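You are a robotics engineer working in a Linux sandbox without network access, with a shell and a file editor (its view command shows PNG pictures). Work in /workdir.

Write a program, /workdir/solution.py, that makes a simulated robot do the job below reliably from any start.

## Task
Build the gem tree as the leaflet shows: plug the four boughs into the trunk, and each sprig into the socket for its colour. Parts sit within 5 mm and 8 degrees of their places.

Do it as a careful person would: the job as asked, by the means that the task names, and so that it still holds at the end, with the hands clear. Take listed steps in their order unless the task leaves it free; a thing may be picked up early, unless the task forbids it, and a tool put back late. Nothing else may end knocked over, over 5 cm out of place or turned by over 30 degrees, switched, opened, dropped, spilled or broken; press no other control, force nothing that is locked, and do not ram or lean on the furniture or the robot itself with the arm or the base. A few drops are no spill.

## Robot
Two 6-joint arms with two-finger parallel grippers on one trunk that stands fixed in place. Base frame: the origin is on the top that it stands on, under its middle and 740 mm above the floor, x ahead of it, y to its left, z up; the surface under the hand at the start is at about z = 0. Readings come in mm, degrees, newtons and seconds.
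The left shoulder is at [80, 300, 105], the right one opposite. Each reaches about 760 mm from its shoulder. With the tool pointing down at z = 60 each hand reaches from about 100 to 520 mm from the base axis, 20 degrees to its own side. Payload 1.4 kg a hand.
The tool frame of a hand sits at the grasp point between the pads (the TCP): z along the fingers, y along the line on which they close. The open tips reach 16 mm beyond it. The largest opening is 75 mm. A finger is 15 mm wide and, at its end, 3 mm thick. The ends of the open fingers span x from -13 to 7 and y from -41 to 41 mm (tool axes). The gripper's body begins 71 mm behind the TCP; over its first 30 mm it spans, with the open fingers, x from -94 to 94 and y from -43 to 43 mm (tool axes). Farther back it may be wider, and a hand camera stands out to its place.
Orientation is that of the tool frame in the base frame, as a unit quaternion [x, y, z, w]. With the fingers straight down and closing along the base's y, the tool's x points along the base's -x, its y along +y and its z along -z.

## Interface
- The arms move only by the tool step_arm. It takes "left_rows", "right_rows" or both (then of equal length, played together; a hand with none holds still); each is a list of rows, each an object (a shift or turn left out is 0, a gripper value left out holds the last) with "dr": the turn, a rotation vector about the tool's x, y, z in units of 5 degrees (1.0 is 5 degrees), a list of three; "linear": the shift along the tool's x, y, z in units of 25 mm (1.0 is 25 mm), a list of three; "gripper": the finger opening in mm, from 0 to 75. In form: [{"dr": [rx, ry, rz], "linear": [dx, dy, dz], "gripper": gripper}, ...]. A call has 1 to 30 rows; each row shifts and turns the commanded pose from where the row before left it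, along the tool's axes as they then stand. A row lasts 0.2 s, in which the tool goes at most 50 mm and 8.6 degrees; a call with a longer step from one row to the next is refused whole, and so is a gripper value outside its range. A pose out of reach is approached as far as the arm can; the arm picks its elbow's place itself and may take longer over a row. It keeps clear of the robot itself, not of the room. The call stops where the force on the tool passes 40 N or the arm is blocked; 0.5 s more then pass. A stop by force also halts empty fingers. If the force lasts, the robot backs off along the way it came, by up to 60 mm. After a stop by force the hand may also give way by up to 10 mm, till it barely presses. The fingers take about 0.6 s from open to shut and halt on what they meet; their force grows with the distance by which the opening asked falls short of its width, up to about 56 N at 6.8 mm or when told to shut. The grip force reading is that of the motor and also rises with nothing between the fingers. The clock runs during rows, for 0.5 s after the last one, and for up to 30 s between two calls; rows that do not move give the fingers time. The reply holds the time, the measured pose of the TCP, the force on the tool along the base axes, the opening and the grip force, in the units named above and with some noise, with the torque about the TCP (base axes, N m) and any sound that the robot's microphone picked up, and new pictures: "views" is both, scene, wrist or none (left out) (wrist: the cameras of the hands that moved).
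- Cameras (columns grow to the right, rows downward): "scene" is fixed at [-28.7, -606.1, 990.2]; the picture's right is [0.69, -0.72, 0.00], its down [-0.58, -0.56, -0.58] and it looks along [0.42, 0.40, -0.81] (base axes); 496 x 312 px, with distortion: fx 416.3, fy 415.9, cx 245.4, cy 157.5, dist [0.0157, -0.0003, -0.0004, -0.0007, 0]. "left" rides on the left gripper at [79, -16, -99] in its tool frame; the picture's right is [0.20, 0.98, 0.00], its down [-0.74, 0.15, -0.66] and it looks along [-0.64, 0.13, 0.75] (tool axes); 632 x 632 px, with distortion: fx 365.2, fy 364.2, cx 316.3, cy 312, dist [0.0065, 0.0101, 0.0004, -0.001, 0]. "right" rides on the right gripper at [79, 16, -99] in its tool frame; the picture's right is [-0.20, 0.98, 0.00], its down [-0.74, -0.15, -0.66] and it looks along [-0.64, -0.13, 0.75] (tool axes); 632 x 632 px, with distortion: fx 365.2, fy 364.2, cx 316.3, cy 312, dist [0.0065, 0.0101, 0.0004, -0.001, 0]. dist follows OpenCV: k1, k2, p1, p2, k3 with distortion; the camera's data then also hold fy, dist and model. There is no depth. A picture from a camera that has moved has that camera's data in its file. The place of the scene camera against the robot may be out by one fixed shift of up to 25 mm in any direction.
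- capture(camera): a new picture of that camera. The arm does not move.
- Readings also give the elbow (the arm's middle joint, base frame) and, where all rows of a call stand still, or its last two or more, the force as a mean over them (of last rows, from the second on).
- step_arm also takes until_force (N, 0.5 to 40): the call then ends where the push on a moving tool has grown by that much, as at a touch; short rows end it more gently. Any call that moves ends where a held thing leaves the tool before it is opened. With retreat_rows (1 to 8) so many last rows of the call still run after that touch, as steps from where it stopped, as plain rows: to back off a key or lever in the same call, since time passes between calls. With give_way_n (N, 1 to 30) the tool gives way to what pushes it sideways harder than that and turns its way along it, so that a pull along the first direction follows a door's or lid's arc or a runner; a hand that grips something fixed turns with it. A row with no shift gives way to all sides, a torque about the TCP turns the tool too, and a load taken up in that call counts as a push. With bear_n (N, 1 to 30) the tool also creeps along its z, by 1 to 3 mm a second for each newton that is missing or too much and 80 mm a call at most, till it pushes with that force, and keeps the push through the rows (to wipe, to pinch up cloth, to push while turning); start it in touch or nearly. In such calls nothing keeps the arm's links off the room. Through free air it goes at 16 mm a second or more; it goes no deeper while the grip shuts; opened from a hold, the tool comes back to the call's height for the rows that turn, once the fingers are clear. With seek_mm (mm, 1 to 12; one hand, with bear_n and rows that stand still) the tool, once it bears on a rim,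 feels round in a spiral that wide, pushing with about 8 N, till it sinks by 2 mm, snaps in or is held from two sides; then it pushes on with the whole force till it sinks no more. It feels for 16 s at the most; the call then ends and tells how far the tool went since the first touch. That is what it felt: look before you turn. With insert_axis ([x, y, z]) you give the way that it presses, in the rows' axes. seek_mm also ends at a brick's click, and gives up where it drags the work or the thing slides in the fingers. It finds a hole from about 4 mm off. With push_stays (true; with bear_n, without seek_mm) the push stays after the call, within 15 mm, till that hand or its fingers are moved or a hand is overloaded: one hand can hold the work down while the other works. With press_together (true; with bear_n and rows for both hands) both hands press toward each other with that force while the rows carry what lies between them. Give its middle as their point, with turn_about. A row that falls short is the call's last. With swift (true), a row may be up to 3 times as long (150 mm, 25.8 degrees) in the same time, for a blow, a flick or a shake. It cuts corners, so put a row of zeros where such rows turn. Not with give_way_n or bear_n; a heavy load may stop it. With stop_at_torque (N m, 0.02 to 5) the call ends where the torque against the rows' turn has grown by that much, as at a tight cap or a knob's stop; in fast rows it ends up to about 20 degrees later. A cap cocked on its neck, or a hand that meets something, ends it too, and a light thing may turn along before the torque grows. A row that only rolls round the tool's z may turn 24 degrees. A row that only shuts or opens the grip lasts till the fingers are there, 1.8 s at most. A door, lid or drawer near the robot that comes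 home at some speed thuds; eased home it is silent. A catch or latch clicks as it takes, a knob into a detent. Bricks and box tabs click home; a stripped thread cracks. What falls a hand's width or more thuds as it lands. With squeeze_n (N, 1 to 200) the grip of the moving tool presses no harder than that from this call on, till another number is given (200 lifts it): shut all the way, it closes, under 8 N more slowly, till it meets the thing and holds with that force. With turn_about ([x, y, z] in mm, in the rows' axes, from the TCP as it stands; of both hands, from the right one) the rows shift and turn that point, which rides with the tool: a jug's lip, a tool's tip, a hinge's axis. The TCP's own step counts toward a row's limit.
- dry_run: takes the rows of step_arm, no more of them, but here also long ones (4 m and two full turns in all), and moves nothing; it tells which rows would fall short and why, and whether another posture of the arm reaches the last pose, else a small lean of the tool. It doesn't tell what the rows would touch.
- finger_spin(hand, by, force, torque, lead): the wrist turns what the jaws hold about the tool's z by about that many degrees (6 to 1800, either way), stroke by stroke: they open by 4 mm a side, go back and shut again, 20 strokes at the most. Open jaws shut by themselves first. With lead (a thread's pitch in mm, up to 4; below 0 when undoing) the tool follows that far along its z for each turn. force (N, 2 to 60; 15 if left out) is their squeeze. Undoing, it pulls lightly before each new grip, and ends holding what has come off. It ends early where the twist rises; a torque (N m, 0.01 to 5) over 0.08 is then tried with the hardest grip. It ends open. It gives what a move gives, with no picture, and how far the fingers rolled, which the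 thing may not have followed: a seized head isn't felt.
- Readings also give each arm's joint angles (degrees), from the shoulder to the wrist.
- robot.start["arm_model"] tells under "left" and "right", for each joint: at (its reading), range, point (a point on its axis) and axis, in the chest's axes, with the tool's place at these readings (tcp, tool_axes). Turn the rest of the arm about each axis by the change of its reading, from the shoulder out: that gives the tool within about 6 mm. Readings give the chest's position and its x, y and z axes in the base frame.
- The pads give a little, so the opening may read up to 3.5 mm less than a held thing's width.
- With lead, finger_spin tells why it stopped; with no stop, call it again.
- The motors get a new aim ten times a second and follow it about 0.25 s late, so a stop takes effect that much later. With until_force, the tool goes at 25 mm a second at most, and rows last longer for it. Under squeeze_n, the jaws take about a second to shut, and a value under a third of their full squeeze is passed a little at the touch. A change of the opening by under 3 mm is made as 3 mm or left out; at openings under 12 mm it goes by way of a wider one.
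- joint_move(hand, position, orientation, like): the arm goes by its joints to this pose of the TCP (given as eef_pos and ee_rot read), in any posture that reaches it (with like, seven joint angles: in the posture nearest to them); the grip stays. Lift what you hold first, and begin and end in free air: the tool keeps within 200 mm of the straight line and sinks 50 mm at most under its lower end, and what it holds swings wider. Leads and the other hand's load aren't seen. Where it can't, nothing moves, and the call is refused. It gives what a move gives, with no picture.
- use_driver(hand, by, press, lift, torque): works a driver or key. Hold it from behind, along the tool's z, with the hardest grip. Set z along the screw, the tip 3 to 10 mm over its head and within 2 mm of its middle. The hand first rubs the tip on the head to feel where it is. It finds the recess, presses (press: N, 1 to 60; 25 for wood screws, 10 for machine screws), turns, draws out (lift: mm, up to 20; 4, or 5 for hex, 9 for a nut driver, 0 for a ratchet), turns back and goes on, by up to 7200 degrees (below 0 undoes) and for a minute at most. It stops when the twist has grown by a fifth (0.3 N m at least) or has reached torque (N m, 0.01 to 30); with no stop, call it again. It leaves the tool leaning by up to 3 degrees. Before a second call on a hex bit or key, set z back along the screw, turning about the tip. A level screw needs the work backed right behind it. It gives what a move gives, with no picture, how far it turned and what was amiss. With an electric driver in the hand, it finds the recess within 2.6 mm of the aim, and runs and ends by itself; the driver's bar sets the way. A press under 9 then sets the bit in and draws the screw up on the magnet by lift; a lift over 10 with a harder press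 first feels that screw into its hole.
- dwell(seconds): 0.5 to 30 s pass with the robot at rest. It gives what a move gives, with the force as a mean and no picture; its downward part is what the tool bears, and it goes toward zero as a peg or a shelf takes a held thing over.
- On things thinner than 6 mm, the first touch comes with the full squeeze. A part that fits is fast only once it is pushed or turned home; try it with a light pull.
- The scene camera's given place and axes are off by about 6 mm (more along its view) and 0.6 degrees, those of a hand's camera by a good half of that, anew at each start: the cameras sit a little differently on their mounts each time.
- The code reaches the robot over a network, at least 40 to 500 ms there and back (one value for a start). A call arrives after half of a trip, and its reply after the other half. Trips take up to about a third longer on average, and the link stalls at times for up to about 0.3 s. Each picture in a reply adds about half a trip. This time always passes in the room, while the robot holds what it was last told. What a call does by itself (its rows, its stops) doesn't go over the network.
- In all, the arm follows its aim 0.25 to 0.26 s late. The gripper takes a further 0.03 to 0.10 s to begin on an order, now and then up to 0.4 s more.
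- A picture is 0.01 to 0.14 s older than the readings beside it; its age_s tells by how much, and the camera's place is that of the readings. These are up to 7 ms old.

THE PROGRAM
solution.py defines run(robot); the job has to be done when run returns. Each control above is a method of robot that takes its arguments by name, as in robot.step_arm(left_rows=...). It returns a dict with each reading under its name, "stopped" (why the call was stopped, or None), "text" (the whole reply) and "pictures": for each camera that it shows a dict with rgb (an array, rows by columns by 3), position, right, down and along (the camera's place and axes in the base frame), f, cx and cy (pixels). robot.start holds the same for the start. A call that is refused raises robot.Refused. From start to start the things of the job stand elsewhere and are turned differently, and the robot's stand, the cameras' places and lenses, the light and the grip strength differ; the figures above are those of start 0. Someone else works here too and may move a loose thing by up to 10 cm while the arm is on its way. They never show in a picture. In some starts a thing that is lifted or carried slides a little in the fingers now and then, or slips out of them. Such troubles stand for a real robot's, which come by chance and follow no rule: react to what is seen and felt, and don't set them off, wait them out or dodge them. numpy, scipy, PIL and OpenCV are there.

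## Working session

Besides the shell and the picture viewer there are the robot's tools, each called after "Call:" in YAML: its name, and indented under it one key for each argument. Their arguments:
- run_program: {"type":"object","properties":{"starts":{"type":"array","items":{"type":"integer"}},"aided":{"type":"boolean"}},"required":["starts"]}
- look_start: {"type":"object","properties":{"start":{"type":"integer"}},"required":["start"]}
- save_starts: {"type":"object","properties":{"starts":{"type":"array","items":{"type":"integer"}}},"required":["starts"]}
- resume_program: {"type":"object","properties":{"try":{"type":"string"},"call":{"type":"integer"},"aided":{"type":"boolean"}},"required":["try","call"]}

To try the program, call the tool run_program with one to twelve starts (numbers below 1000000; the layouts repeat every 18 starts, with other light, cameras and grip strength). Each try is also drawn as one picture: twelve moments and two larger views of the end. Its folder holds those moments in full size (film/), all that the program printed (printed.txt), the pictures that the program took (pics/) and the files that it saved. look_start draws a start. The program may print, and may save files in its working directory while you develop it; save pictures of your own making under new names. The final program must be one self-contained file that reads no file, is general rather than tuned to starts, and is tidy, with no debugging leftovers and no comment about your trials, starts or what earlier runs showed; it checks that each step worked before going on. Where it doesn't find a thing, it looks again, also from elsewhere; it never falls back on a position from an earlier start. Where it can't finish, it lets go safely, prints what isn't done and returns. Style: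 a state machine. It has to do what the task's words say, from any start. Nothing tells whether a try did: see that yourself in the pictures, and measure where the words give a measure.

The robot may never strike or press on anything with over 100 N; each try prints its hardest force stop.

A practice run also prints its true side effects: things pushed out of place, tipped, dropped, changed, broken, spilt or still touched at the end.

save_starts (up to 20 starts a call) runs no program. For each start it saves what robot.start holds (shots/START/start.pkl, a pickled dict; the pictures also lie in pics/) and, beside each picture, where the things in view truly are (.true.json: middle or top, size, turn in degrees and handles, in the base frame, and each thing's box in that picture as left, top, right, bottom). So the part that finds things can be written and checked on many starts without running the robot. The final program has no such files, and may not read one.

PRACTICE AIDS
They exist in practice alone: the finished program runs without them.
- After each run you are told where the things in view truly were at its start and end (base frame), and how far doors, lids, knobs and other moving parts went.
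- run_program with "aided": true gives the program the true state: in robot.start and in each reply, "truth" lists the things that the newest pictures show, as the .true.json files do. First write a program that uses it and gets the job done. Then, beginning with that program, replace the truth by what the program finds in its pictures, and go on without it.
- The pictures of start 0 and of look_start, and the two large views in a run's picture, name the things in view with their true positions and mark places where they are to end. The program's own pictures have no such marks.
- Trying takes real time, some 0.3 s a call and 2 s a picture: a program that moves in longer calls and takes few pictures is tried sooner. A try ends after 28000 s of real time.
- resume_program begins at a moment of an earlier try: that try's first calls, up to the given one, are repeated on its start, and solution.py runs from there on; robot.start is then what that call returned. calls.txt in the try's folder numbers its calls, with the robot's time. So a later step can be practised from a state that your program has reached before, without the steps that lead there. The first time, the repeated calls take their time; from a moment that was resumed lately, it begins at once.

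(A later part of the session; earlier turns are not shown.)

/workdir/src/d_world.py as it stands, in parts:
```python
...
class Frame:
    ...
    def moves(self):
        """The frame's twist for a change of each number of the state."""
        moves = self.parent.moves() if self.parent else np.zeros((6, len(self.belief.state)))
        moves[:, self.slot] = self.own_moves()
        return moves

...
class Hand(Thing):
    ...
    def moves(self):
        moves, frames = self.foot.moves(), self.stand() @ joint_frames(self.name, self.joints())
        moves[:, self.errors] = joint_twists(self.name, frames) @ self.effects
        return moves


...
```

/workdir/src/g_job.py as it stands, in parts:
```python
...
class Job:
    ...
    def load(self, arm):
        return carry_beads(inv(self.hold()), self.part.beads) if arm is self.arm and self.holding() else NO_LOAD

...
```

```bash
cd /workdir; sed -n 196,320p runs/024_start0/log.txt | cut -c1-220
```

```text
  SETBACK emulated slip
recover t=439 real=510 right open 58.5
resume t=445 real=513 right open 47.3
choose t=445 real=513 right open 47.3
search t=445 real=513 right open 47.3
   pic 76r all 0.83/264 part 0.00/22 off [ 25.5 -35.6 -54.4 -22.9 -22.  -26.5]
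   pic 77r all 0.80/201 part 0.00/19 off [  5.3 -84.2 -60.5 -43.6 -15.5 -53.8]
   pic 78r all 0.86/204
   pic 79r all 0.91/149
   pic 80r all 0.85/295
choose t=468 real=535 right open 47.3
reach t=468 real=539 right open 47.3 green sprig grip [-3.  -5.2 -8. ] tilt 90 
   pic 81r all 0.87/224 part 0.87/50 off [ -0.3  38.7 -39.7   1.9   0.4  -0.4]
grasp t=479 real=545 right open 22.4
     slide miss [-0.6  1.   0.8] F [-1.7 -0.4  0.7]
     slide miss [0.4 2.1 2.8] F [ 0.2 -0.5  0.1]
   pic 82r all 0.85/197 part 0.85/57 off [-0.4 -4.8 -3.1 -3.   0.2  0.1]
     slide miss [0.9 0.5 1.6] F [-0.4 -1.1  0.3]
     slide miss [ 0.  -0.6 -0.4] F [-0.2  0.4 -0.6]
lift t=490 real=554 right open 8.6
     slide miss [1.3 0.5 3. ] F [ 0.  -0.4 -0.9]
   pic 83r all 0.88/226 MOVED green sprig 6 part 0.64/38 holder 0.00/0 tip [ 90.7 270.1 -75.7] rot [-27.   85.6  -0. ] slid [-0.3 -0.4  0.3  0.   2.9 -4.7] doubt 1.27
bring t=495 real=565 right open 8.6
   pic 84r all 0.88/347 part 0.97/37 holder 0.00/0 tip [-1.7  3.8 71.4] rot [-1.6 -1.4  0. ] slid [-0.3 -0.5  0.5 -0.5  2.5 -2.7] doubt 3.88
hover t=502 real=573 right open 8.6
   pic 85r all 0.90/745 part 0.97/38 holder 0.82/290 tip [-2.  -0.5 23.9] rot [-0.4  0.2  0. ] slid [-0.4 -0.5  0.7 -0.6  2.1 -2.5] doubt 1.43
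   pic 86l all 0.89/230 part 0.49/2 holder 0.90/109 tip [-2.2 -1.7 24.1] rot [-0.2 -0.  -0. ] slid [ 0.3 -0.4 -0.4 -1.1  2.5 -2.4] doubt 1.14
align t=512 real=585 right open 8.6
     slide miss [-0.5 -0.5 -0.6] F [ 0.1 -0.6  1.1]
   pic 87r all 0.91/831 part 0.95/25 holder 0.89/262 tip [ 0.6 -0.5  3.9] rot [ 0.4 -0.1  0. ] slid [ 0.4 -0.3 -0.3 -0.2  2.5 -2.4] doubt 1.14
   pic 88l all 0.89/181 part 0.17/3 holder 0.91/103 tip [ 0.5 -0.9  4.1] rot [ 0.4 -0.1  0. ] slid [ 0.7 -0.3 -0.7 -0.3  2.6 -2.3] doubt 1.02
     slide miss [-0.6 -0.3 -0.3] F [ 0.1  0.5 -1.5]
   pic 89r all 0.91/833 part 0.96/24 holder 0.89/259 tip [ 0.4 -0.2  3.5] rot [0.3 0.3 0. ] slid [ 0.5 -0.4 -0.6 -1.2  2.3 -2.3] doubt 1.03
   pic 90l all 0.88/185 part 0.17/3 holder 0.89/106 tip [ 0.5 -1.   4.1] rot [ 0.   0.4 -0. ] slid [ 0.8 -0.4 -0.9 -1.3  2.3 -2.3] doubt 0.91
enter t=520 real=595 right open 8.6
     slide miss [-1.  -1.6 -6.8] F [-0.2 -0.5  1.6]
   pic 91r all 0.93/811 part 0.91/16 holder 0.90/254 tip [ 1.6 -0.1 -1.2] rot [ 1.7  1.2 -0. ] slid [ 0.6 -0.4 -0.8 -2.2  2.1 -2.4] doubt 0.92
   pic 92l all 0.91/176 part 0.56/1 holder 0.91/102 tip [ 1.6 -0.6 -0.9] rot [1.6 1.2 0. ] slid [ 1.  -0.4 -1.2 -2.3  2.1 -2.4] doubt 0.84
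     stir [ 1.6 -0.6 -0.1] -> [ 2.  -0.8 -0.2]
     slide miss [-1.3 -1.6 -8.6] F [-0.3  0.5  2.5]
  SETBACK the green sprig stands on the rim
recover t=529 real=608 right open 8.6
resume t=532 real=612 right open 8.6
hover t=532 real=612 right open 8.6
   pic 93r all 0.89/904 part 0.94/21 holder 0.84/342 tip [-0.6 -0.9 23.1] rot [-0.3  0.4  0. ] slid [ 0.9 -0.4 -1.2 -2.5  2.5 -2.2] doubt 0.79
   pic 94l all 0.91/210 part 0.42/1 holder 0.90/106 tip [-0.5 -0.8 23.1] rot [-0.4  0.3  0. ] slid [ 0.9 -0.5 -1.2 -3.   2.4 -2.2] doubt 0.75
align t=537 real=619 right open 8.6
     slide miss [-0.1 -0.7 -0.9] F [0.2 0.1 0.5]
   pic 95r all 0.92/967 part 0.93/18 holder 0.91/288 tip [0.2 0.  4.2] rot [ 0.5 -0.1  0. ] slid [ 0.8 -0.5 -1.2 -3.2  2.7 -2.1] doubt 0.76
   pic 96l all 0.89/169 part 0.38/1 holder 0.89/104 tip [ 0.  -0.   4.2] rot [ 0.4 -0.1  0. ] slid [ 0.9 -0.6 -1.3 -3.5  2.7 -2.1] doubt 0.73
enter t=541 real=624 right open 8.6
     slide miss [-0.7 -1.2 -7.4] F [-0.5  0.8  2.7]
   pic 97r all 0.93/932 part 0.92/11 holder 0.90/272 tip [ 1.1 -0.3 -0.6] rot [ 1.5  1.9 -0. ] slid [ 0.9 -0.6 -1.2 -3.9  2.6 -2.2] doubt 0.74
   pic 98l all 0.91/170 part 0.19/1 holder 0.90/98 tip [ 1.2 -0.2 -0.8] rot [ 1.5  1.8 -0. ] slid [ 0.9 -0.6 -1.2 -4.3  2.5 -2.1] doubt 0.72
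     stir [ 1.1 -0.2  0. ] -> [ 1.3 -0.3  0.1]
     slide miss [-0.6 -1.2 -8.7] F [-0.6 -1.3  1.5]
  SETBACK the green sprig stands on the rim
recover t=550 real=639 right open 8.6
resume t=554 real=642 right open 8.6
hover t=554 real=642 right open 8.6
   pic 99r all 0.86/755 part 0.95/28 holder 0.80/288 tip [-1.5 -2.2 23.4] rot [ 0.1 -0.1  0. ] slid [ 0.7 -0.7 -1.1 -4.8  2.8 -2. ] doubt 0.72
   pic 100l all 0.86/232 part 0.29/6 holder 0.84/106 tip [-1.7 -2.2 23.3] rot [ 0.1 -0.1  0. ] slid [ 0.8 -0.7 -1.2 -4.8  2.7 -2. ] doubt 0.66
align t=559 real=650 right open 8.6
     slide miss [ 0.5  0.7 -0.3] F [0.1 0.8 0.5]
     slide miss [0.5 0.7 0.5] F [-0.7 -0.1  0.1]
     slide miss [0.5 0.8 0.5] F [-0.5 -1.1 -0.3]
     slide miss [ 0.3  0.6 -0.3] F [-0.1 -0.9  0.8]
   pic 101r all 0.90/831 part 0.95/26 holder 0.87/256 tip [-0.6 -0.   3.6] rot [ 0.  -0.2  0. ] slid [ 0.8 -0.7 -1.1 -4.9  2.7 -1.9] doubt 0.68
   pic 102l all 0.87/183 part 0.29/3 holder 0.89/103 tip [-0.6  0.1  3.6] rot [-0.  -0.3  0. ] slid [ 0.9 -0.7 -1.2 -4.7  2.6 -1.9] doubt 0.63
enter t=565 real=657 right open 8.6
     slide miss [-1.1 -1.9 -6.9] F [-0.1  0.4  2. ]
   pic 103r all 0.91/778 part 0.86/11 holder 0.89/246 tip [ 2.  -0.7 -0.8] rot [ 1.5  0.7 -0. ] slid [ 1.  -0.6 -1.2 -4.1  2.6 -2. ] doubt 0.69
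   pic 104l all 0.87/175 part 0.49/2 holder 0.87/101 tip [ 2.  -0.8 -0.7] rot [ 1.3  0.8 -0. ] slid [ 1.1 -0.6 -1.3 -3.9  2.5 -2. ] doubt 0.63
  SETBACK the green sprig stands on the rim
recover t=569 real=663 right open 8.6
resume t=573 real=668 right open 8.6
hover t=573 real=668 right open 8.6
   pic 105r all 0.90/898 part 0.95/28 holder 0.85/332 tip [-0.4 -0.6 22.3] rot [-0.3  0.1 -0. ] slid [ 0.7 -0.6 -1.1 -3.9  2.6 -2. ] doubt 0.66
   pic 106l all 0.91/206 part 0.48/1 holder 0.89/104 tip [-0.3 -0.5 22.4] rot [-0.3  0.1  0. ] slid [ 0.8 -0.6 -1.1 -4.2  2.5 -1.9] doubt 0.63
align t=578 real=674 right open 8.6
     slide miss [-0.3 -0.2 -2. ] F [-0.1  0.1  0.2]
     slide miss [-0.2  0.   0.6] F [0.8 0.  0.6]
   pic 107r all 0.93/950 part 0.92/15 holder 0.89/277 tip [-0.5 -0.1  2.5] rot [ 0.4 -0.3 -0. ] slid [ 0.9 -0.7 -1.1 -4.7  2.8 -1.9] doubt 0.65
   pic 108l all 0.89/173 part 0.38/1 holder 0.90/103 tip [-0.5  0.1  2.4] rot [ 0.4 -0.3  0. ] slid [ 1.  -0.7 -1.1 -5.   2.7 -1.8] doubt 0.62
enter t=583 real=680 right open 8.6
     slide miss [ 0. -0. -7.] F [-0.5 -0.3  3.3]
   pic 109r all 0.92/952 part 0.92/12 holder 0.91/273 tip [-0.3 -0.1 -0.5] rot [1.9 2.1 0. ] slid [ 1.1 -0.8 -1.1 -5.1  2.9 -1.7] doubt 0.65
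   pic 110l all 0.91/172 part 0.38/1 holder 0.90/98 tip [-0.3  0.  -0.5] rot [1.9 2.  0. ] slid [ 1.2 -0.8 -1.1 -5.3  2.8 -1.7] doubt 0.63
     stir [-0.3  0.   0.3] -> [-0.2  0.2  0.3]
     slide miss [-0.8 -0.9 -9.5] F [-2.  -0.6  4.1]
  SETBACK the green sprig stands on the rim
recover t=592 real=694 right open 8.6
resume t=595 real=698 right open 8.6
hover t=595 real=698 right open 8.6
   pic 111r all 0.85/737 part 0.97/28 holder 0.79/290 tip [-0.7 -2.7 24. ] rot [-0.1  0.   0. ] slid [ 0.4 -0.7 -0.6 -5.2  2.8 -1.5] doubt 0.83
   pic 112l all 0.88/231 part 0.30/5 holder 0.90/106 tip [-0.7 -2.9 24.1] rot [-0.1  0.   0. ] slid [ 0.7 -0.7 -1.  -5.2  2.6 -1.5] doubt 0.71
align t=600 real=704 right open 8.6
     slide miss [-0.1  0.1 -0.6] F [-0.1 -0.7  0.2]
   pic 113r all 0.85/836 part 0.95/25 holder 0.85/260 tip [-0.1 -0.4  3.6] rot [-0.3 -0.4 -0. ] slid [ 0.8 -0.7 -0.9 -5.3  2.8 -1.3] doubt 0.73
   pic 114l all 0.90/181 part 0.56/4 holder 0.91/103 tip [-0.  -0.9  3.9] rot [-0.2 -0.5 -0. ] slid [ 1.2 -0.7 -1.5 -5.1  2.9 -1.3] doubt 0.61
enter t=605 real=710 right open 8.6
     slide miss [-1.3 -1.4 -7.4] F [ 0.1 -0.3  0.4]
   pic 115r all 0.91/766 part 0.90/9 holder 0.89/246 tip [ 1.3 -0.8 -0.6] rot [1.9 0.7 0. ] slid [ 1.2 -0.6 -1.5 -5.1  2.9 -1.4] doubt 0.66
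   pic 116l all 0.92/174 part 0.48/1 holder 0.90/101 tip [ 1.3 -1.  -0.4] rot [ 1.8  0.8 -0. ] slid [ 1.3 -0.6 -1.6 -5.   2.8 -1.4] doubt 0.60
     stir [ 1.2 -1.   0.4] -> [ 1.6 -1.   0.7]
     slide miss [-2.  -1.9 -9.4] F [-0.8 -0.3  2.6]
  SETBACK the green sprig stands on the rim
recover t=614 real=723 right open 8.6
resume t=617 real=727 right open 8.6
put_back t=617 real=727 right open 8.6
bring t=617 real=735 right open 8.6
lay_down t=617 real=744 right open 8.6
     slide miss [-0.8 -0.6  0.3] F [ 0.7  0.2 -0.8]
choose t=640 real=753 right open 21.6
search t=640 real=753 right open 21.6
   pic 117r all 0.91/282
   pic 118r all 0.89/513
   pic 119r all 0.81/394
choose t=656 real=765 right open 21.6
reach t=656 real=769 right open 21.6 green sprig grip [ 2.   5.4 -6.4] tilt 75 
   pic 120r all 0.96/343 part 0.96/45 off [ 23.1  -2.8 -48.5  -1.4  -2.3   0.9]
grasp t=669 real=777 right open 21.6
     slide miss [-0.2 -0.8  0.8] F [-0.7 -0.6 -0.3]
     slide miss [-0.4  1.1 -1.5] F [-0.4  1.3  1.3]
   pic 121r all 0.86/192 part 0.86/63 off [ 0.5 -1.3 -4.9 -0.5 -0.1 -0.2]
```

```bash
cd /workdir; for s in 26 6 21; do echo == $s; grep -n "SETBACK\|^reach\|^put_back\|^lay_down" runs/024_start$s/log.txt | cut -c1-150; done
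```

```text
== 26
15:reach t=82 real=112 right open 75.0 long bough grip [ 53.8 -33.6  38.7] tilt 18 
61:reach t=158 real=206 right open 19.4 long bough grip [99.5  0.  29.8] tilt 24 SPARE
72:  SETBACK DROP long bough [ 154.2 -209.    53.5] pic 30
73:  SETBACK emulated slip
86:reach t=242 real=286 right open 19.0 long bough grip [ 53.9 -32.5  39.3] tilt 12 SPARE
118:  SETBACK the long bough stands on the rim
137:  SETBACK the long bough didn't go home
156:  SETBACK the long bough stands on the rim
172:  SETBACK the long bough stands on the rim
192:  SETBACK the long bough stands on the rim
195:put_back t=424 real=549 right open 9.5
218:reach t=482 real=640 right open 19.6 long bough grip [52.  32.5 38.5] tilt 24 
252:reach t=559 real=717 right open 19.6 short bough grip [36.  31.  39.5] tilt 36 
291:reach t=644 real=806 right open 19.4 short bough grip [ 38.4 -29.   39.3] tilt 42 
324:reach t=715 real=882 left open 75.0 green sprig grip [ 0.  0. 32.] tilt 36 
335:  SETBACK DROP green sprig [382.  201.2  65.5] pic 130
336:  SETBACK emulated slip
347:reach t=785 real=934 left open 47.4 green sprig grip [ 0.  0. -8.] tilt 90 
374:  SETBACK the green sprig stands on the rim
393:  SETBACK the green sprig stands on the rim
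408:  SETBACK the green sprig stands on the rim
431:  SETBACK the green sprig stands on the rim
446:  SETBACK the green sprig stands on the rim
449:put_back t=958 real=1148 left open 8.7
451:lay_down t=958 real=1164 left open 8.7
459:reach t=1006 real=1189 left open 21.6 green sprig grip [ 0.  0. 32.] tilt 55 
500:reach t=1098 real=1292 left open 47.4 green sprig grip [ 0.  0. 32.] tilt 36 
543:reach t=1185 real=1385 left open 47.3 green sprig grip [-0.  0. 32.] tilt 36 
588:reach t=1269 real=1473 left open 47.1 green sprig grip [ 0. -0. 32.] tilt 18 
625:reach t=1341 real=1555 right open 19.4 purple sprig grip [-0. -0. 32.] tilt 36 
641:  SETBACK DROP purple sprig [255.7 172.2 137.2] pic 235
642:  SETBACK emulated slip
651:reach t=1402 real=1600 left open 47.1 purple sprig grip [ 0.  0. 32.] tilt 66 
686:reach t=1479 real=1688 left open 46.8 purple sprig grip [-0.  0. 32.] tilt 54 
720:reach t=1550 real=1772 left open 46.9 orange sprig grip [ 0.  0. 32.] tilt 36 
768:reach t=1639 real=1867 left open 47.1 orange sprig grip [-0. -0. 32.] tilt 36 
801:reach t=1709 real=1935 left open 47.3 orange sprig grip [ 0.  0. 32.] tilt 30 
838:reach t=1782 real=2011 left open 47.3 orange sprig grip [ 0.  0. 32.] tilt 30 
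878:reach t=1861 real=2095 left open 46.9 red sprig grip [-0. -0. 32.] tilt 32 
919:reach t=1942 real=2188 right open 46.8 red sprig grip [ 0.  0. 32.] tilt 42 
955:reach t=2014 real=2259 left open 46.8 yellow sprig grip [ 0.  0. 32.] tilt 36 
== 6
15:reach t=74 real=109 right open 75.1 long bough grip [53.6 32.3 39.3] tilt 18 
47:reach t=133 real=181 right open 19.4 long bough grip [ 53.4 -30.1  38.3] tilt 30 
80:reach t=205 real=271 right open 19.2 short bough grip [ 38.2 -29.   39.5] tilt 36 
113:reach t=274 real=355 right open 19.2 short bough grip [ 38.7 -32.6  39.9] tilt 24 
145:reach t=340 real=439 right open 19.4 green sprig grip [-0.  0. 32.] tilt 30 
154:  SETBACK the right arm stopped: stopped in row 1 (right hand): the held thing left the tool; the commanded pose is now the measured one
162:reach t=398 real=494 right open 46.4 green sprig grip [ 0.  0. 32.] tilt 30 
194:reach t=465 real=571 right open 47.2 green sprig grip [ 0. -0. 32.] tilt 30 
226:reach t=531 real=643 right open 47.2 green sprig grip [ 0.  0. 32.] tilt 24 
258:reach t=599 real=712 right open 47.2 green sprig grip [ 0.  0. 32.] tilt 24 
291:reach t=672 real=785 right open 47.2 purple sprig grip [ 0.  0. 32.] tilt 30 
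326:reach t=742 real=857 right open 47.2 purple sprig grip [ 0.  0. 32.] tilt 18 
358:reach t=815 real=934 right open 47.0 orange sprig grip [ 0. -0. 32.] tilt 36 
370:  SETBACK DROP orange sprig [ 265.8 -111.2   99.4] pic 148
371:  SETBACK emulated slip
380:reach t=879 real=985 left open 75.1 orange sprig grip [  2.7  -3.3 -12.2] tilt 135 
392:put_back t=914 real=1008 left open 8.9
394:lay_down t=914 real=1016 left open 8.9
402:reach t=956 real=1062 left open 21.9 orange sprig grip [-0. -0. 32.] tilt 67 SPARE
443:reach t=1032 real=1152 right open 47.5 orange sprig grip [-0. -0. 32.] tilt 30 
479:reach t=1101 real=1225 right open 47.5 orange sprig grip [ 0. -0. 32.] tilt 30 
515:reach t=1172 real=1309 right open 47.0 orange sprig grip [-0.  0. 32.] tilt 36 
528:  SETBACK DROP orange sprig [ 285.9 -247.5  194.8] pic 205
529:  SETBACK emulated slip
538:reach t=1230 real=1367 left open 46.7 orange sprig grip [  3.3  -2.7 -12.2] tilt 135 
554:put_back t=1279 real=1390 left open 4.3
556:lay_down t=1279 real=1400 left open 4.3
558:  SETBACK the left arm stopped: out of reach
567:reach t=1329 real=1443 left open 15.9 orange sprig grip [-0.  0. -8.] tilt 120 
579:put_back t=1360 real=1464 left open 8.9
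581:lay_down t=1360 real=1474 left open 8.9
582:  SETBACK the left arm stopped: out of reach
586:lay_down t=1378 real=1488 left open 8.9
587:  SETBACK the left arm stopped: out of reach
591:lay_down t=1383 real=1491 left open 8.9
592:  SETBACK the left arm stopped: out of reach
596:lay_down t=1388 real=1496 left open 8.9
597:  SETBACK the left arm stopped: out of reach
601:lay_down t=1396 real=1503 left open 8.9
602:  SETBACK the left arm stopped: out of reach
605:put_back t=1403 real=1509 left open 8.9
607:lay_down t=1403 real=1518 left open 8.9
615:reach t=1440 real=1552 left open 21.9 orange sprig grip [ 0.  0. 32.] tilt 48 SPARE
652:reach t=1519 real=1637 right open 47.0 orange sprig grip [ 0. -0. 32.] tilt 36 
686:reach t=1584 real=1711 right open 47.0 orange sprig grip [-0. -0. 32.] tilt 30 
718:reach t=1652 real=1788 right open 47.0 red sprig grip [ 0.  0. 32.] tilt 36 
752:reach t=1723 real=1871 right open 47.0 red sprig grip [-0.  0. 32.] tilt 24 
788:reach t=1797 real=1944 right open 47.0 yellow sprig grip [ 0. -0. 32.] tilt 30 
== 21
15:reach t=80 real=103 right open 75.1 long bough grip [ 53.8 -33.6  38.7] tilt 18 
52:reach t=150 real=197 right open 19.3 long bough grip [ 54.6 -31.8  39.1] tilt 0 SPARE
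84:reach t=230 real=283 left open 75.1 long bough grip [54.6 33.4 38.5] tilt 24 
122:reach t=307 real=368 right open 19.4 short bough grip [ 36.1 -31.2  39.7] tilt 30 
155:reach t=381 real=450 right open 19.3 short bough grip [38.5 32.6 39.9] tilt 24 
166:  SETBACK DROP short bough [ 443.5 -309.9   53.8] pic 68
167:  SETBACK emulated slip
175:reach t=425 real=482 right open 19.1 short bough grip [ 38.2 -28.9  39.3] tilt 42 
211:reach t=498 real=575 left open 19.4 green sprig grip [-0.  0. 32.] tilt 30 
246:reach t=572 real=657 right open 19.3 green sprig grip [ 0.  0. 32.] tilt 30 
281:reach t=647 real=728 left open 47.0 green sprig grip [ 0.  0. 32.] tilt 24 
325:reach t=731 real=808 left open 47.3 green sprig grip [ 0.  0. 32.] tilt 24 
358:reach t=799 real=878 right open 47.3 purple sprig grip [ 0. -0. 32.] tilt 36 
370:  SETBACK DROP purple sprig [227.9  88.1 130.1] pic 140
371:  SETBACK emulated slip
380:reach t=857 real=927 left open 47.2 purple sprig grip [ 0.  0. -8.] tilt 135 
391:put_back t=897 real=944 left open 9.2
393:lay_down t=897 real=953 left open 9.2
401:reach t=941 real=987 left open 22.1 purple sprig grip [ 0.  0. 32.] tilt 66 
432:reach t=1009 real=1065 left open 47.5 purple sprig grip [-0.  0. 32.] tilt 42 
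468:reach t=1087 real=1154 left open 46.6 orange sprig grip [ 0.  0. 32.] tilt 42 
503:reach t=1161 real=1231 right open 46.6 orange sprig grip [ 0.  0. 32.] tilt 36 
538:reach t=1234 real=1311 left open 47.3 orange sprig grip [ 0.  0. 32.] tilt 30 
572:reach t=1307 real=1398 left open 47.3 orange sprig grip [ 0.  0. 32.] tilt 30 
611:reach t=1382 real=1486 right open 47.3 red sprig grip [-0.  0. 32.] tilt 38 
666:reach t=1485 real=1608 left open 47.0 red sprig grip [ 0.  0. 32.] tilt 36 
699:reach t=1554 real=1693 left open 47.0 yellow sprig grip [ 0.  0. 32.] tilt 36 
```

```bash
cd /workdir; sed -n 86,200p runs/024_start26/log.txt | cut -c1-200
```

```text
reach t=242 real=286 right open 19.0 long bough grip [ 53.9 -32.5  39.3] tilt 12 SPARE
   pic 38r all 0.92/455 part 0.91/170 off [  5.1 -10.1 -52.5   5.6  -4.1  -1. ]
grasp t=258 real=295 right open 25.0
     slide miss [ 0.4 -0.5 -0.5] F [ 0.1 -0.6  0.3]
     slide miss [-0.3 -0.1  0.2] F [ 0.6 -0.5  0.3]
   pic 39r all 0.95/386 part 0.95/140 off [-0.3 -0.7 -3.9  0.1 -0.   0.2]
     slide miss [-1.   0.2  0.4] F [ 0.1 -0.1  0.1]
lift t=268 real=303 right open 9.5
     slide miss [0.4 0.5 0.3] F [-0.3 -0.5 -2.5]
   pic 40r all 0.90/465 part 0.83/138 holder 0.98/82 tip [14.   5.4 28.8] rot [-16.6  12.  109.3] slid [-0.5 -0.3  2.2 -0.3 -0.3  0.2] doubt 0.33
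bring t=274 real=311 right open 9.4
   pic 41r all 0.92/375 part 0.88/136 holder 0.97/78 tip [ 16.4 -31.4  62.7] rot [0.9 0.1 0.4] slid [-0.5 -0.   1.5 -0.4  0.3  0.4] doubt 0.33
hover t=281 real=320 right open 9.4
   pic 42r all 0.93/376 part 0.89/138 holder 0.96/94 tip [ 0.1 -0.8 23.4] rot [0.3 0.3 0.2] slid [-0.5  0.   1.4 -0.4  0.3  0.4] doubt 0.31
   pic 43l all 0.94/377 part 0.93/88 holder 0.96/110 tip [ 0.6 -0.7 23.4] rot [0.3 0.2 0.2] slid [-0.5  0.   1.5 -0.4  0.3  0.4] doubt 0.26
align t=294 real=337 right open 9.4
     slide miss [0.  0.8 0.1] F [-0.2  0.4 -0.8]
   pic 44r all 0.90/311 part 0.82/136 holder 0.96/83 tip [0.5 1.  2.8] rot [-0.2 -0.2 -0.2] slid [-0.5  0.1  1.3 -0.3  0.2  0.4] doubt 0.30
   pic 45l all 0.93/379 part 0.91/95 holder 0.98/105 tip [0.6 0.9 3. ] rot [-0.3 -0.2 -0.2] slid [-0.5  0.1  1.4 -0.3  0.1  0.4] doubt 0.26
     slide miss [1.3 0.6 1.3] F [ 0.1 -2.1  0. ]
     slide miss [-0.   2.   0.8] F [ 0.5  0.4 -1.7]
     slide miss [-1.8  0.5 -0.6] F [-0.3  0.7 -1.8]
     slide miss [-0.9  0.1 -0.8] F [ 0.5 -0.7 -1.1]
     slide miss [ 0.4 -0.1 -0.2] F [ 0.6 -1.3 -1.1]
   pic 46r all 0.89/316 part 0.83/135 holder 0.96/84 tip [-0.2 -0.1  3.7] rot [-0.   0.1  0. ] slid [-0.4  0.2  1.3 -0.2  0.1  0.4] doubt 0.29
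   pic 47l all 0.93/374 part 0.89/94 holder 0.96/106 tip [-0.1 -0.3  4. ] rot [-0.1  0.1  0.1] slid [-0.5  0.1  1.4 -0.2  0.1  0.4] doubt 0.26
enter t=307 real=355 right open 9.4
     slide miss [-0.2 -1.1 -7.4] F [ 1.6 -1.   9.7]
   pic 48r all 0.88/292 part 0.80/136 holder 0.99/66 tip [ 0.4 -0.4 -0.6] rot [ 0.9 -0.9  0.3] slid [-0.5  0.3  1.7 -1.6  0.7  0.4] doubt 0.31
   pic 49l all 0.93/372 part 0.86/99 holder 0.97/99 tip [ 0.7 -0.5 -0.1] rot [ 0.9 -0.9  0.2] slid [-0.7  0.2  2.  -1.7  0.7  0.4] doubt 0.28
     stir [ 0.6 -0.5  0.4] -> [ 1.5 -0.8  1. ]
     slide miss [  1.2  -2.  -10.2] F [ 2.  -0.7 10.3]
  SETBACK the long bough stands on the rim
recover t=317 real=370 right open 9.7
resume t=320 real=374 right open 9.5
hover t=320 real=374 right open 9.5
   pic 50r all 0.92/349 MOVED long bough 9 part 0.88/126 holder 0.96/88 tip [-2.7  3.6 27.2] rot [3.5 4.4 0.6] slid [-0.8  1.1  1.   0.   6.5  1.1] doubt 0.32
   pic 51l all 0.94/368 part 0.91/83 holder 0.98/111 tip [-2.6  3.4 27.5] rot [3.5 4.2 0.6] slid [-0.9  0.9  1.2 -0.1  6.4  1. ] doubt 0.27
align t=325 real=383 right open 9.5
     slide miss [-0.9  1.3  0.4] F [ 0.9  0.3 -0.3]
     slide miss [ 0.2  0.7 -0.6] F [ 1.3 -0.4 -0.5]
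   pic 52r all 0.91/270 part 0.86/128 holder 0.96/69 tip [-0.4  0.5  4.4] rot [-0.   0.5 -0.1] slid [-0.9  1.   1.1 -0.   6.4  1. ] doubt 0.31
   pic 53l all 0.91/374 part 0.88/92 holder 0.95/110 tip [-0.4  0.5  4.3] rot [ 0.1  0.3 -0.1] slid [-1.   0.9  1.2 -0.2  6.4  0.9] doubt 0.25
enter t=331 real=392 right open 9.4
     slide miss [ 0.1 -0.8 -6.8] F [ 1.5 -1.4  8.9]
   pic 54r all 0.86/246 part 0.78/128 holder 0.98/52 tip [ 0.2  0.4 -0.2] rot [ 1.  -0.2  0. ] slid [-1.1  0.9  1.8 -0.8  7.4  1.1] doubt 0.38
   pic 55l all 0.92/371 part 0.83/96 holder 0.98/102 tip [0.5 0.4 0.6] rot [ 1.1 -0.2 -0.1] slid [-1.2  0.9  2.1 -0.8  7.6  1. ] doubt 0.32
     stir [0.5 0.4 1.1] -> [ 2.6 -0.2  0.4]
     slide miss [ 1.6 -2.3 -9.2] F [ 3.4 -2.1  8.1]
push_home t=341 real=407 right open 9.5
     slide miss [  5.1  -5.4 -12. ] F [ 1.7 -0.7  9.8]
  SETBACK the long bough didn't go home
recover t=342 real=409 right open 9.7
resume t=346 real=413 right open 9.5
hover t=346 real=413 right open 9.5
   pic 56r all 0.90/257 MOVED long bough 27 part 0.88/96 holder 0.95/83 tip [-10.1   8.8  40. ] rot [15.7  9.6  3.8] slid [-1.2  0.9  0.3 -3.  26.   4.1] doubt 0.80
   pic 57l all 0.92/348 part 0.83/70 holder 0.95/112 tip [-10.5   8.   41.2] rot [15.5  9.8  4. ] slid [-1.4  0.7  1.4 -2.8 26.   4.4] doubt 0.48
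align t=350 real=421 right open 9.5
     slide miss [ 0.  -0.3  0.1] F [-0.8  0.2 -0.2]
   pic 58r all 0.93/200 part 0.90/98 holder 0.92/24 tip [-0.5 -0.7  3.5] rot [-0.2  0.3  0. ] slid [-1.5  0.7  1.4 -2.5 26.   4.5] doubt 0.53
   pic 59l all 0.94/362 part 0.90/91 holder 0.97/105 tip [-0.7 -1.1  4.1] rot [-0.4  0.3  0. ] slid [-1.6  0.6  2.1 -2.3 25.9  4.6] doubt 0.39
     slide miss [-0.3 -0.3 -0.5] F [ 0.1 -0.6 -0.9]
   pic 60r all 0.92/204 part 0.88/98 holder 0.96/24 tip [-0.8 -0.6  4.2] rot [-0.2  0.5 -0.1] slid [-1.6  0.6  2.1 -2.1 26.   4.7] doubt 0.48
   pic 61l all 0.94/364 part 0.91/92 holder 0.97/107 tip [-0.8 -0.7  4.2] rot [-0.3  0.4 -0.1] slid [-1.6  0.5  2.2 -2.1 25.9  4.7] doubt 0.36
enter t=360 real=440 right open 9.5
     slide miss [ 0.1 -2.3 -7.8] F [ 3.4 -0.5  6.2]
   pic 62r all 0.92/196 MOVED long bough 5 part 0.88/106 holder 0.91/21 tip [-1.  -3.1  0.9] rot [ 1.9 -0.4  2.3] slid [-2.   0.1  2.5 -4.3 28.7  6.8] doubt 0.39
   pic 63l all 0.93/361 part 0.88/99 holder 0.99/97 tip [-0.8 -3.4  1.1] rot [ 1.7 -0.6  2.1] slid [-2.1  0.1  2.7 -4.3 28.5  6.7] doubt 0.30
     stir [-0.8 -3.4  1.6] -> [ 3.2 -2.8  0.6]
     slide miss [  1.5  -2.4 -11.9] F [ 1.6 -2.5  9.6]
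  SETBACK the long bough stands on the rim
recover t=370 real=458 right open 9.5
resume t=374 real=463 right open 9.5
hover t=374 real=463 right open 9.5
   pic 64r all 0.92/225 part 0.87/106 holder 0.96/23 tip [-2.6 -1.2 23.2] rot [-0.2 -0.9  0.8] slid [-1.9  0.2  2.6 -4.1 29.   7.8] doubt 0.36
   pic 65l all 0.95/351 part 0.93/78 holder 0.97/111 tip [-2.7 -1.2 23.3] rot [-0.2 -0.9  0.9] slid [-1.9  0.2  2.7 -4.1 29.   7.9] doubt 0.28
align t=378 real=472 right open 9.5
     slide miss [-0.4 -0.1 -0.1] F [-0.4  0.8  0. ]
   pic 66r all 0.92/195 part 0.89/106 holder 0.96/24 tip [0.3 0.4 3.1] rot [ 0.1 -2.3 -0.3] slid [-1.9  0.3  2.5 -3.9 29.2  8. ] doubt 0.35
   pic 67l all 0.92/369 part 0.84/102 holder 0.98/105 tip [0.5 0.4 3. ] rot [ 0.1 -2.4 -0.4] slid [-1.9  0.2  2.6 -3.9 29.1  8. ] doubt 0.28
enter t=382 real=480 right open 9.5
     slide miss [ 0.4 -1.1 -7.8] F [ 0.5 -5.1 11.3]
   pic 68r all 0.93/186 part 0.89/108 holder 0.95/19 tip [ 0.5 -1.5 -1. ] rot [-0.9 -2.2 -0.6] slid [-1.9  0.4  2.4 -3.3 29.2  8.1] doubt 0.34
   pic 69l all 0.92/365 part 0.86/104 holder 0.97/98 tip [ 0.6 -1.6 -0.6] rot [-1.1 -2.3 -0.7] slid [-1.9  0.3  2.7 -3.1 29.2  8.1] doubt 0.27
     stir [ 0.5 -1.6 -0.1] -> [ 0.4 -1.4 -0.7]
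     slide miss [-1.2 -1.5 -8.6] F [ 3.2 -3.8  6.7]
  SETBACK the long bough stands on the rim
recover t=392 real=497 right open 9.5
resume t=396 real=503 right open 9.5
hover t=396 real=503 right open 9.5
   pic 70r all 0.93/224 part 0.88/108 holder 0.97/28 tip [ 0.2  0.  22.8] rot [ 0.1 -2.5 -0. ] slid [-2.   0.2  2.5 -3.6 29.1  7.9] doubt 0.34
   pic 71l all 0.94/349 part 0.94/77 holder 0.96/110 tip [ 0.4  0.1 22.6] rot [ 0.2 -2.8 -0.1] slid [-2.   0.2  2.3 -3.8 29.1  7.8] doubt 0.28
align t=400 real=511 right open 9.5
     slide miss [-0.2  1.  -0.4] F [-0.3  0.4 -0.3]
   pic 72r all 0.91/203 part 0.87/110 holder 0.96/24 tip [-0.6  1.1  4.2] rot [-0.  -1.7  0.2] slid [-2.   0.3  2.5 -3.7 29.3  8. ] doubt 0.34
   pic 73l all 0.91/373 part 0.84/102 holder 0.96/107 tip [-0.3  1.1  3.9] rot [-0.1 -1.9  0.1] slid [-1.9  0.3  2.4 -3.7 29.2  7.9] doubt 0.27
     slide miss [-0.1  1.  -0.3] F [ 0.4 -0.5 -0.4]
     slide miss [ 0.   0.5 -0.4] F [-1.5  0.1 -1. ]
   pic 74r all 0.91/199 part 0.87/108 holder 0.92/24 tip [0.2 0.7 3.9] rot [ 0.1 -2.  -0. ] slid [-2.   0.3  2.4 -3.7 29.2  8. ] doubt 0.33
   pic 75l all 0.91/373 part 0.82/102 holder 0.97/107 tip [0.3 0.7 3.9] rot [-0.  -2.1 -0.2] slid [-1.9  0.2  2.5 -3.7 29.1  7.9] doubt 0.27
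enter t=410 real=526 right open 9.5
     slide miss [ 0.  -0.7 -6.2] F [ 3.3 -2.8  7.4]
   pic 76r all 0.92/190 part 0.87/111 holder 0.95/20 tip [ 0.3 -1.  -2.2] rot [-0.  -2.6  0.2] slid [-2.   0.3  2.5 -3.9 29.2  8. ] doubt 0.34
   pic 77l all 0.90/367 part 0.83/104 holder 0.97/97 tip [ 0.6 -1.  -2. ] rot [-0.  -2.7  0.1] slid [-2.   0.2  2.7 -4.  29.2  7.9] doubt 0.27
     stir [ 0.5 -1.  -1.5] -> [ 1.  -0.8 -2.5]
     slide miss [-0.6 -1.1 -8.2] F [ 3.7 -2.   7.3]
  SETBACK the long bough stands on the rim
recover t=420 real=544 right open 9.5
resume t=424 real=549 right open 9.5
put_back t=424 real=549 right open 9.5
bring t=424 real=552 right open 9.5
   pic 78r all 0.91/665 part 0.88/112 holder 0.97/156 tip [ 4.4 11.  54.7] rot [ 2.6 -1.9  0.4] slid [-1.9  0.2  2.8 -4.  28.7  8.2] doubt 0.31
hover t=445 real=583 right open 9.5
   pic 79r all 0.91/530 part 0.86/113 holder 0.98/133 tip [ 1.1  0.6 23.3] rot [-0.1 -0.1  0.1] slid [-1.9  0.1  3.2 -3.7 28.5  8.2] doubt 0.30
   pic 80l all 0.74/253 part 0.84/30 holder 0.84/36 tip [ 0.9  0.3 23. ] rot [-0.2 -0.   0.1] slid [-1.9  0.1  3.1 -3.7 28.5  8.2] doubt 0.28
```

```bash
cd /workdir; cat > /tmp/q.py <<'E'
import pickle,numpy as np,glob
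np.set_printoptions(precision=2,suppress=True,linewidth=220)
M=pickle.load(open('runs/024_start6/moves.pkl','rb'))
for i,m in enumerate(M):
    if m['text'] and m['state']=='lay_down':
        print(i,m['hand'],m['state'],len(m['aims']),'before',m['before'],'aN',m['aims'][-1],'after',m['after'],'\n min',m['aims'].min(0),'max',m['aims'].max(0));print([l for l in m['text'].split('\n') if 'short' in l][0][:400])
M=pickle.load(open('runs/024_start21/moves.pkl','rb'))
l=np.array([m['lag'][:6] for m in M]);k=abs(l[:,2]).argmax()
for i in range(k-12,k+4):
    m=M[i];print(i,m['hand'],m['state'],len(m['aims']),'aN',m['aims'][-1],'after',m['after'],'lag',m['lag'][:6],np.array(m['force']))
E
python3 /tmp/q.py; grep -n "def limits" -A22 src/d_world.py
```

```text
553 left lay_down 4 before [-129.02  -33.39  156.1    19.89   55.32  -54.31] aN [-130.14  -33.09  157.33   21.96   55.28  -55.08] after [-129.    -33.35  156.03   19.78   55.31  -54.3 ] 
 min [-130.14  -33.09  157.33   21.96   55.28  -55.08] max [-130.14  -33.09  157.33   21.96   55.28  -55.08]
left hand out of reach, approached as far as the arm can: row 1 (row 1: the arm can't take that pose from this posture; short by 0.0 mm and 3.0 degrees)
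574 left lay_down 8 before [-109.63  -33.18  151.19   22.67   85.62    0.29] aN [-110.72  -29.5   156.19   14.88   85.63    0.11] after [-109.75  -32.2   152.32   21.02   85.74    0.39] 
 min [-110.72  -32.24  151.76   14.88   85.63    0.11] max [-109.92  -29.5   156.19   21.75   85.63    0.11]
left hand out of reach, approached as far as the arm can: row 3 (row 3: the arm would meet the robot's body; short by 5.0 mm and 1.0 degrees)
577 left lay_down 7 before [-109.9   -32.73  151.49   22.32   85.9     0.4 ] aN [-110.72  -29.5   156.18   14.87   85.18    0.21] after [-109.8   -31.43  151.74   21.17   85.99    0.3 ] 
 min [-110.72  -31.72  152.26   14.87   85.18    0.21] max [-110.19  -29.5   156.18   21.06   85.91    0.21]
left hand out of reach, approached as far as the arm can: row 2 (row 2: the arm would meet the robot's body; short by 4.0 mm and 0.0 degrees)
579 left lay_down 15 before [-109.9   -31.4   151.73   21.23   85.9     0.3 ] aN [-71.9   -7.93 146.22  28.31 148.03  15.64] after [-77.62 -14.1  144.3   26.9  141.51  11.2 ] 
 min [-108.9   -33.56  134.89   22.35   88.23   -1.04] max [-71.9   -7.93 149.52  28.31 148.03  15.64]
left hand out of reach, approached as far as the arm can: row 11 (row 11: the arm would meet the robot's body; short by 6.0 mm and 2.0 degrees)
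582 left lay_down 8 before [-144.79   -3.3   145.58   29.18   28.3   -17.1 ] aN [-144.03    2.61  148.3    20.9    26.34  -16.31] after [-144.79   -2.76  145.92   28.48   28.23  -17.11] 
 min [-145.07   -2.    146.06   20.9    26.34  -17.28] max [-144.03    2.61  148.3    28.14   27.46  -16.31]
left hand out of reach, approached as far as the arm can: row 2 (row 2: the arm would meet the robot's body; short by 4.0 mm and 1.0 degrees)
585 left lay_down 7 before [-110.96  -33.31  151.58   22.4    84.07    0.01] aN [-109.84  -29.46  156.21   14.9    85.96   -0.2 ] after [-110.67  -32.72  152.49   21.01   84.48    0.11] 
 min [-110.76  -32.18  152.36   14.9    84.69   -0.2 ] max [-109.84  -29.46  156.21   21.19   85.96   -0.2 ]
left hand out of reach, approached as far as the arm can: row 2 (row 2: the arm would meet the robot's body; short by 4.0 mm and 0.0 degrees)
607 right reach 2 aN [ 76.31  32.02  69.2   40.01 103.14  40.18] after [ 76.07  31.29  70.7   39.61 102.81  39.4 ] lag [ 0.03  0.78 -1.78  0.99 -0.09  0.04] [0.3 0.1 0. ]
608 right grasp 6 aN [ 74.03  35.46  72.77  34.28 101.73  38.26] after [ 74.1   34.46  73.69  33.37 102.2   38.3 ] lag [ 0.03  0.78 -1.78  0.99 -0.09  0.04] [-0.4  0.   0.6]
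609 right grasp 5 aN [ 74.97  36.22  76.23  30.23 102.11  39.25] after [ 74.67  35.83  76.4   29.79 102.21  38.5 ] lag [ 0.09  0.9  -1.86  1.12 -0.12  0.13] [-0.1 -1.9  0.5]
610 right grasp 2 aN [ 74.97  36.22  76.23  30.23 102.11  39.25] after [ 74.67  35.83  76.4   29.79 102.21  38.5 ] lag [ 0.07  0.85 -1.75  1.09 -0.12  0.17] [ 0.3 -0.4 -0.4]
611 right grasp 2 aN [ 74.12  35.15  77.16  29.15 101.66  38.67] after [ 74.34  35.74  77.92  28.5  101.89  38.5 ] lag [ 0.07  0.85 -1.75  1.09 -0.12  0.17] [ 0.1  1.2 -0.9]
612 right grasp 7 aN [ 74.12  35.15  77.16  29.15 101.66  38.67] after [ 74.07  35.7   77.93  28.52 101.61  38.4 ] lag [ 0.07  0.83 -1.79  1.12 -0.09  0.17] [ 0.3  1.  -0.2]
613 right lift 6 aN [ 74.14  34.24  71.75  34.88 101.56  38.59] after [ 74.08  35.19  73.6   33.4  101.61  38.4 ] lag [ 0.07  0.83 -1.79  1.12 -0.09  0.17] [ 0.3 -0.7 -0.6]
614 right lift 2 aN [ 74.14  34.24  71.75  34.88 101.56  38.59] after [ 74.08  35.18  73.59  33.4  101.61  38.4 ] lag [ 0.07  0.83 -1.79  1.12 -0.09  0.17] [ 0.7 -0.4 -2.1]
615 right lift 7 aN [ 74.14  34.24  71.75  34.88 101.56  38.59] after [ 74.04  35.08  73.32  33.73 101.59  38.4 ] lag [ 0.07  0.83 -1.79  1.12 -0.09  0.17] [ 0.4  0.7 -0.7]
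616 right bring 20 aN [ 38.94  28.33  26.6   86.83 106.33  42.87] after [ 39.18  26.95  30.9   84.36 106.21  42.6 ] lag [ 0.07  0.83 -1.79  1.12 -0.09  0.17] [-1.1 -0.7 -1.8]
617 right bring 2 aN [ 38.94  28.33  26.6   86.83 106.33  42.87] after [ 39.18  26.94  30.89  84.36 106.21  42.6 ] lag [ 0.07  1.18 -2.65  1.47 -0.11  0.1 ] [-0.2 -0.7 -0.8]
618 right hover 11 aN [ 32.41  41.03  23.63  81.25 103.03  36.01] after [ 32.2   37.59  29.67  77.46 102.8   35.5 ] lag [ 0.07  1.18 -2.65  1.47 -0.11  0.1 ] [-0.2 -0.1  0.5]
619 right hover 2 aN [ 32.41  41.03  23.63  81.25 103.03  36.01] after [ 32.2   37.6   29.68  77.46 102.8   35.5 ] lag [ 0.03  1.76 -4.13  2.05 -0.11  0.1 ] [-0.5 -0.5  0.1]
620 left hover 27 aN [ 15.16  11.89  77.68  49.17  40.75 -43.57] after [ 14.81  10.7   79.32  48.41  41.4  -42.8 ] lag [ 0.39  0.41 -1.81  0.78  0.19  0.09] [-1.3  0.4 -0.5]
621 left hover 2 aN [ 15.16  11.89  77.68  49.17  40.75 -43.57] after [ 14.81  10.7   79.32  48.41  41.4  -42.8 ] lag [ 0.28  0.45 -1.81  0.92  0.05 -0.12] [-1.2 -0.1 -0.4]
622 right align 5 aN [ 32.28  34.99  36.71  72.26 102.71  35.62] after [ 32.21  35.18  38.19  71.6  102.8   35.5 ] lag [ 0.03  1.76 -4.13  2.05 -0.11  0.1 ] [1.5 1.6 1.3]
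184:    def limits(self):
185-        return np.array([JOINT_LOW, JOINT_HIGH]) + self.joint_errors(self.effects)
186-
187-    def joint_room(self, joints):
188-        """Degrees left to the nearest joint limit."""
189-        low, high = self.limits()
190-        return np.nan_to_num(np.minimum(joints - low, high - joints).min(-1), nan=-99)
191-
192-    def joints_for(self, poses):
193-        return solve_joints(self.name, inv(self.stand()) @ poses)
194-
195-    def stand(self):
196-        """Takes poses from the arm's ideal kinematics to the base frame."""
197-        return self.foot.pose() @ inv(self.foot.anchor)
198-
199-    def pose(self):
200-        return self.stand() @ tool_pose(self.name, self.joints())
201-
202-    def moves(self):
203-        moves, frames = self.foot.moves(), self.stand() @ joint_frames(self.name, self.joints())
204-        moves[:, self.errors] = joint_twists(self.name, frames) @ self.effects
205-        return moves
206-
```

```bash
cd /workdir; cat > /tmp/q.py <<'E'
import pickle,numpy as np,glob
np.set_printoptions(precision=1,suppress=True,linewidth=220)
for d in sorted(glob.glob('runs/02[0234]_*')):
    try: M=pickle.load(open(d+'/moves.pkl','rb'))
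    except Exception as e: continue
    free=[m for m in M if m['state'] in('reach','bring','hover','align','survey','study_trunk','search','grasp') and not m['text']]
    f=np.array([np.linalg.norm(m['force']) for m in free])
    print(d[5:],np.percentile(f,[50,90,99,100]),[(m['state'],round(m['t']),round(np.linalg.norm(m['force']))) for m in free if np.linalg.norm(m['force'])>7][:8])
E
python3 /tmp/q.py; grep -n "SETBACK\|^reach\|^put_back\|^lay_down\|^search" runs/024_start81/log.txt | cut -c1-150
```

```text
020_start67 [1.2 2.4 3.7 4.9] []
020_start68 [1.2 2.  2.9 4.2] []
020_start69 [1.3 2.3 3.6 4.4] []
020_start70 [1.2 2.2 3.1 3.9] []
020_start71 [1.2 1.9 2.7 3.4] []
020_start72 [1.3 2.2 3.  3.4] []
020_start73 [1.3 2.2 3.3 4.4] []
020_start81 [1.2 2.5 4.  4.4] []
022_start100 [1.1 1.9 2.7 3. ] []
022_start106 [1.2 2.2 3.6 4.1] []
022_start11 [1.1 1.9 2.6 3.3] []
022_start2 [1.2 2.4 3.4 4.6] []
022_start90 [1.2 2.3 3.5 4.3] []
022_start91 [1.2 2.2 3.3 3.8] []
022_start95 [1.3 2.3 3.4 5.3] []
022_start97 [1.4 2.4 3.3 4.3] []
023_start0 [1.2 2.2 3.1 4.1] []
023_start1 [1.2 2.  3.  3.5] []
023_start10 [1.1 2.  3.4 4.3] []
023_start11 [ 1.2  3.  25.9 28.3] [('grasp', 1048, 16), ('grasp', 1049, 17), ('grasp', 1064, 19), ('grasp', 1065, 20), ('grasp', 1078, 8), ('grasp', 1080, 22), ('grasp', 1082, 21), ('grasp', 1095, 8)]
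023_start2 [1.2 2.2 3.2 3.9] []
023_start5 [1.3 2.4 6.8 9.1] [('grasp', 1016, 7), ('grasp', 1018, 7), ('grasp', 1019, 7), ('grasp', 1020, 8), ('grasp', 1023, 9), ('grasp', 1166, 7)]
023_start6 [1.2 1.9 3.  4.1] []
023_start7 [1.2 2.2 3.2 3.8] []
024_start0 [ 1.9 18.8 21.3 22.2] [('align', 741, 7), ('align', 744, 8), ('align', 754, 9), ('align', 756, 9), ('align', 757, 8), ('align', 759, 9), ('align', 761, 8), ('align', 762, 7)]
024_start21 [1.3 2.4 3.8 4.8] []
024_start22 [1.2 2.4 4.2 5.2] []
024_start26 [1.2 2.3 5.  8.4] [('grasp', 1034, 8)]
024_start30 [1.3 2.4 4.1 4.6] []
024_start49 [ 1.2  2.3  6.4 13.6] [('grasp', 1229, 8), ('grasp', 1230, 8), ('grasp', 1231, 10), ('grasp', 1232, 14), ('grasp', 1232, 13)]
024_start6 [ 1.2  2.1 12.8 16.4] [('grasp', 1459, 12), ('grasp', 1460, 12), ('grasp', 1462, 13), ('grasp', 1463, 15), ('grasp', 1464, 15), ('grasp', 1465, 16), ('grasp', 1468, 15)]
024_start81 [1.3 2.3 3.5 4.5] []
15:reach t=80 real=107 right open 74.9 long bough grip [ 51.8 -31.2  38.1] tilt 36 
63:reach t=179 real=221 right open 19.8 long bough grip [ 53.8 -33.6  38.7] tilt 18 
99:reach t=250 real=309 right open 19.4 short bough grip [36.1 32.1 39.1] tilt 48 
137:reach t=328 real=397 right open 19.4 short bough grip [39.6 31.9 39.7] tilt 30 
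171:reach t=397 real=476 left open 74.9 green sprig grip [ 0.  0. 32.] tilt 30 
215:reach t=480 real=568 right open 19.4 green sprig grip [-0.  0. 32.] tilt 30 
251:reach t=552 real=649 left open 46.7 green sprig grip [ 0. -0. 32.] tilt 24 
291:reach t=627 real=726 right open 46.7 green sprig grip [ 0.  0. 32.] tilt 24 
323:reach t=692 real=792 right open 47.1 purple sprig grip [ 0. -0. 32.] tilt 30 
355:reach t=762 real=865 left open 47.5 purple sprig grip [-0.  0. 32.] tilt 24 
366:  SETBACK the left arm stopped: stopped in row 7 (left hand): the held thing left the tool; the commanded pose is now the measured one
370:search t=797 real=887 left open 46.7
385:search t=888 real=946 right open 47.1
400:search t=993 real=1015 right open 47.1
415:search t=1091 real=1082 right open 47.1
430:search t=1192 real=1146 right open 47.1
445:search t=1293 real=1209 right open 47.1
460:reach t=1393 real=1281 left open 46.7 orange sprig grip [ 0. -0. 32.] tilt 48 
504:reach t=1476 real=1368 right open 47.1 orange sprig grip [ 0.  0. 32.] tilt 36 
544:reach t=1554 real=1445 left open 46.7 orange sprig grip [ 0.  0. 32.] tilt 42 
576:reach t=1621 real=1533 right open 46.7 orange sprig grip [-0.  0. 32.] tilt 30 
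591:  SETBACK DROP orange sprig [402.2  60.9 184.1] pic 263
592:  SETBACK emulated slip
596:search t=1664 real=1558 right open 47.5
601:reach t=1689 real=1601 right open 47.5 orange sprig grip [ 7.4 -2.9 31.3] tilt 95 
617:  SETBACK DROP orange sprig [219.7  -3.8  61.1] pic 269
618:  SETBACK emulated slip
622:search t=1748 real=1626 right open 47.5
627:reach t=1766 real=1640 right open 47.5 orange sprig grip [ 0.  0. 32.] tilt 60 
670:reach t=1837 real=1726 right open 46.7 red sprig grip [ 0.  0. 32.] tilt 42 
711:reach t=1917 real=1815 right open 46.7 red sprig grip [ 0.  0. 32.] tilt 36 
744:reach t=1983 real=1888 right open 47.1 yellow sprig grip [ 0.  0. 32.] tilt 36 
```

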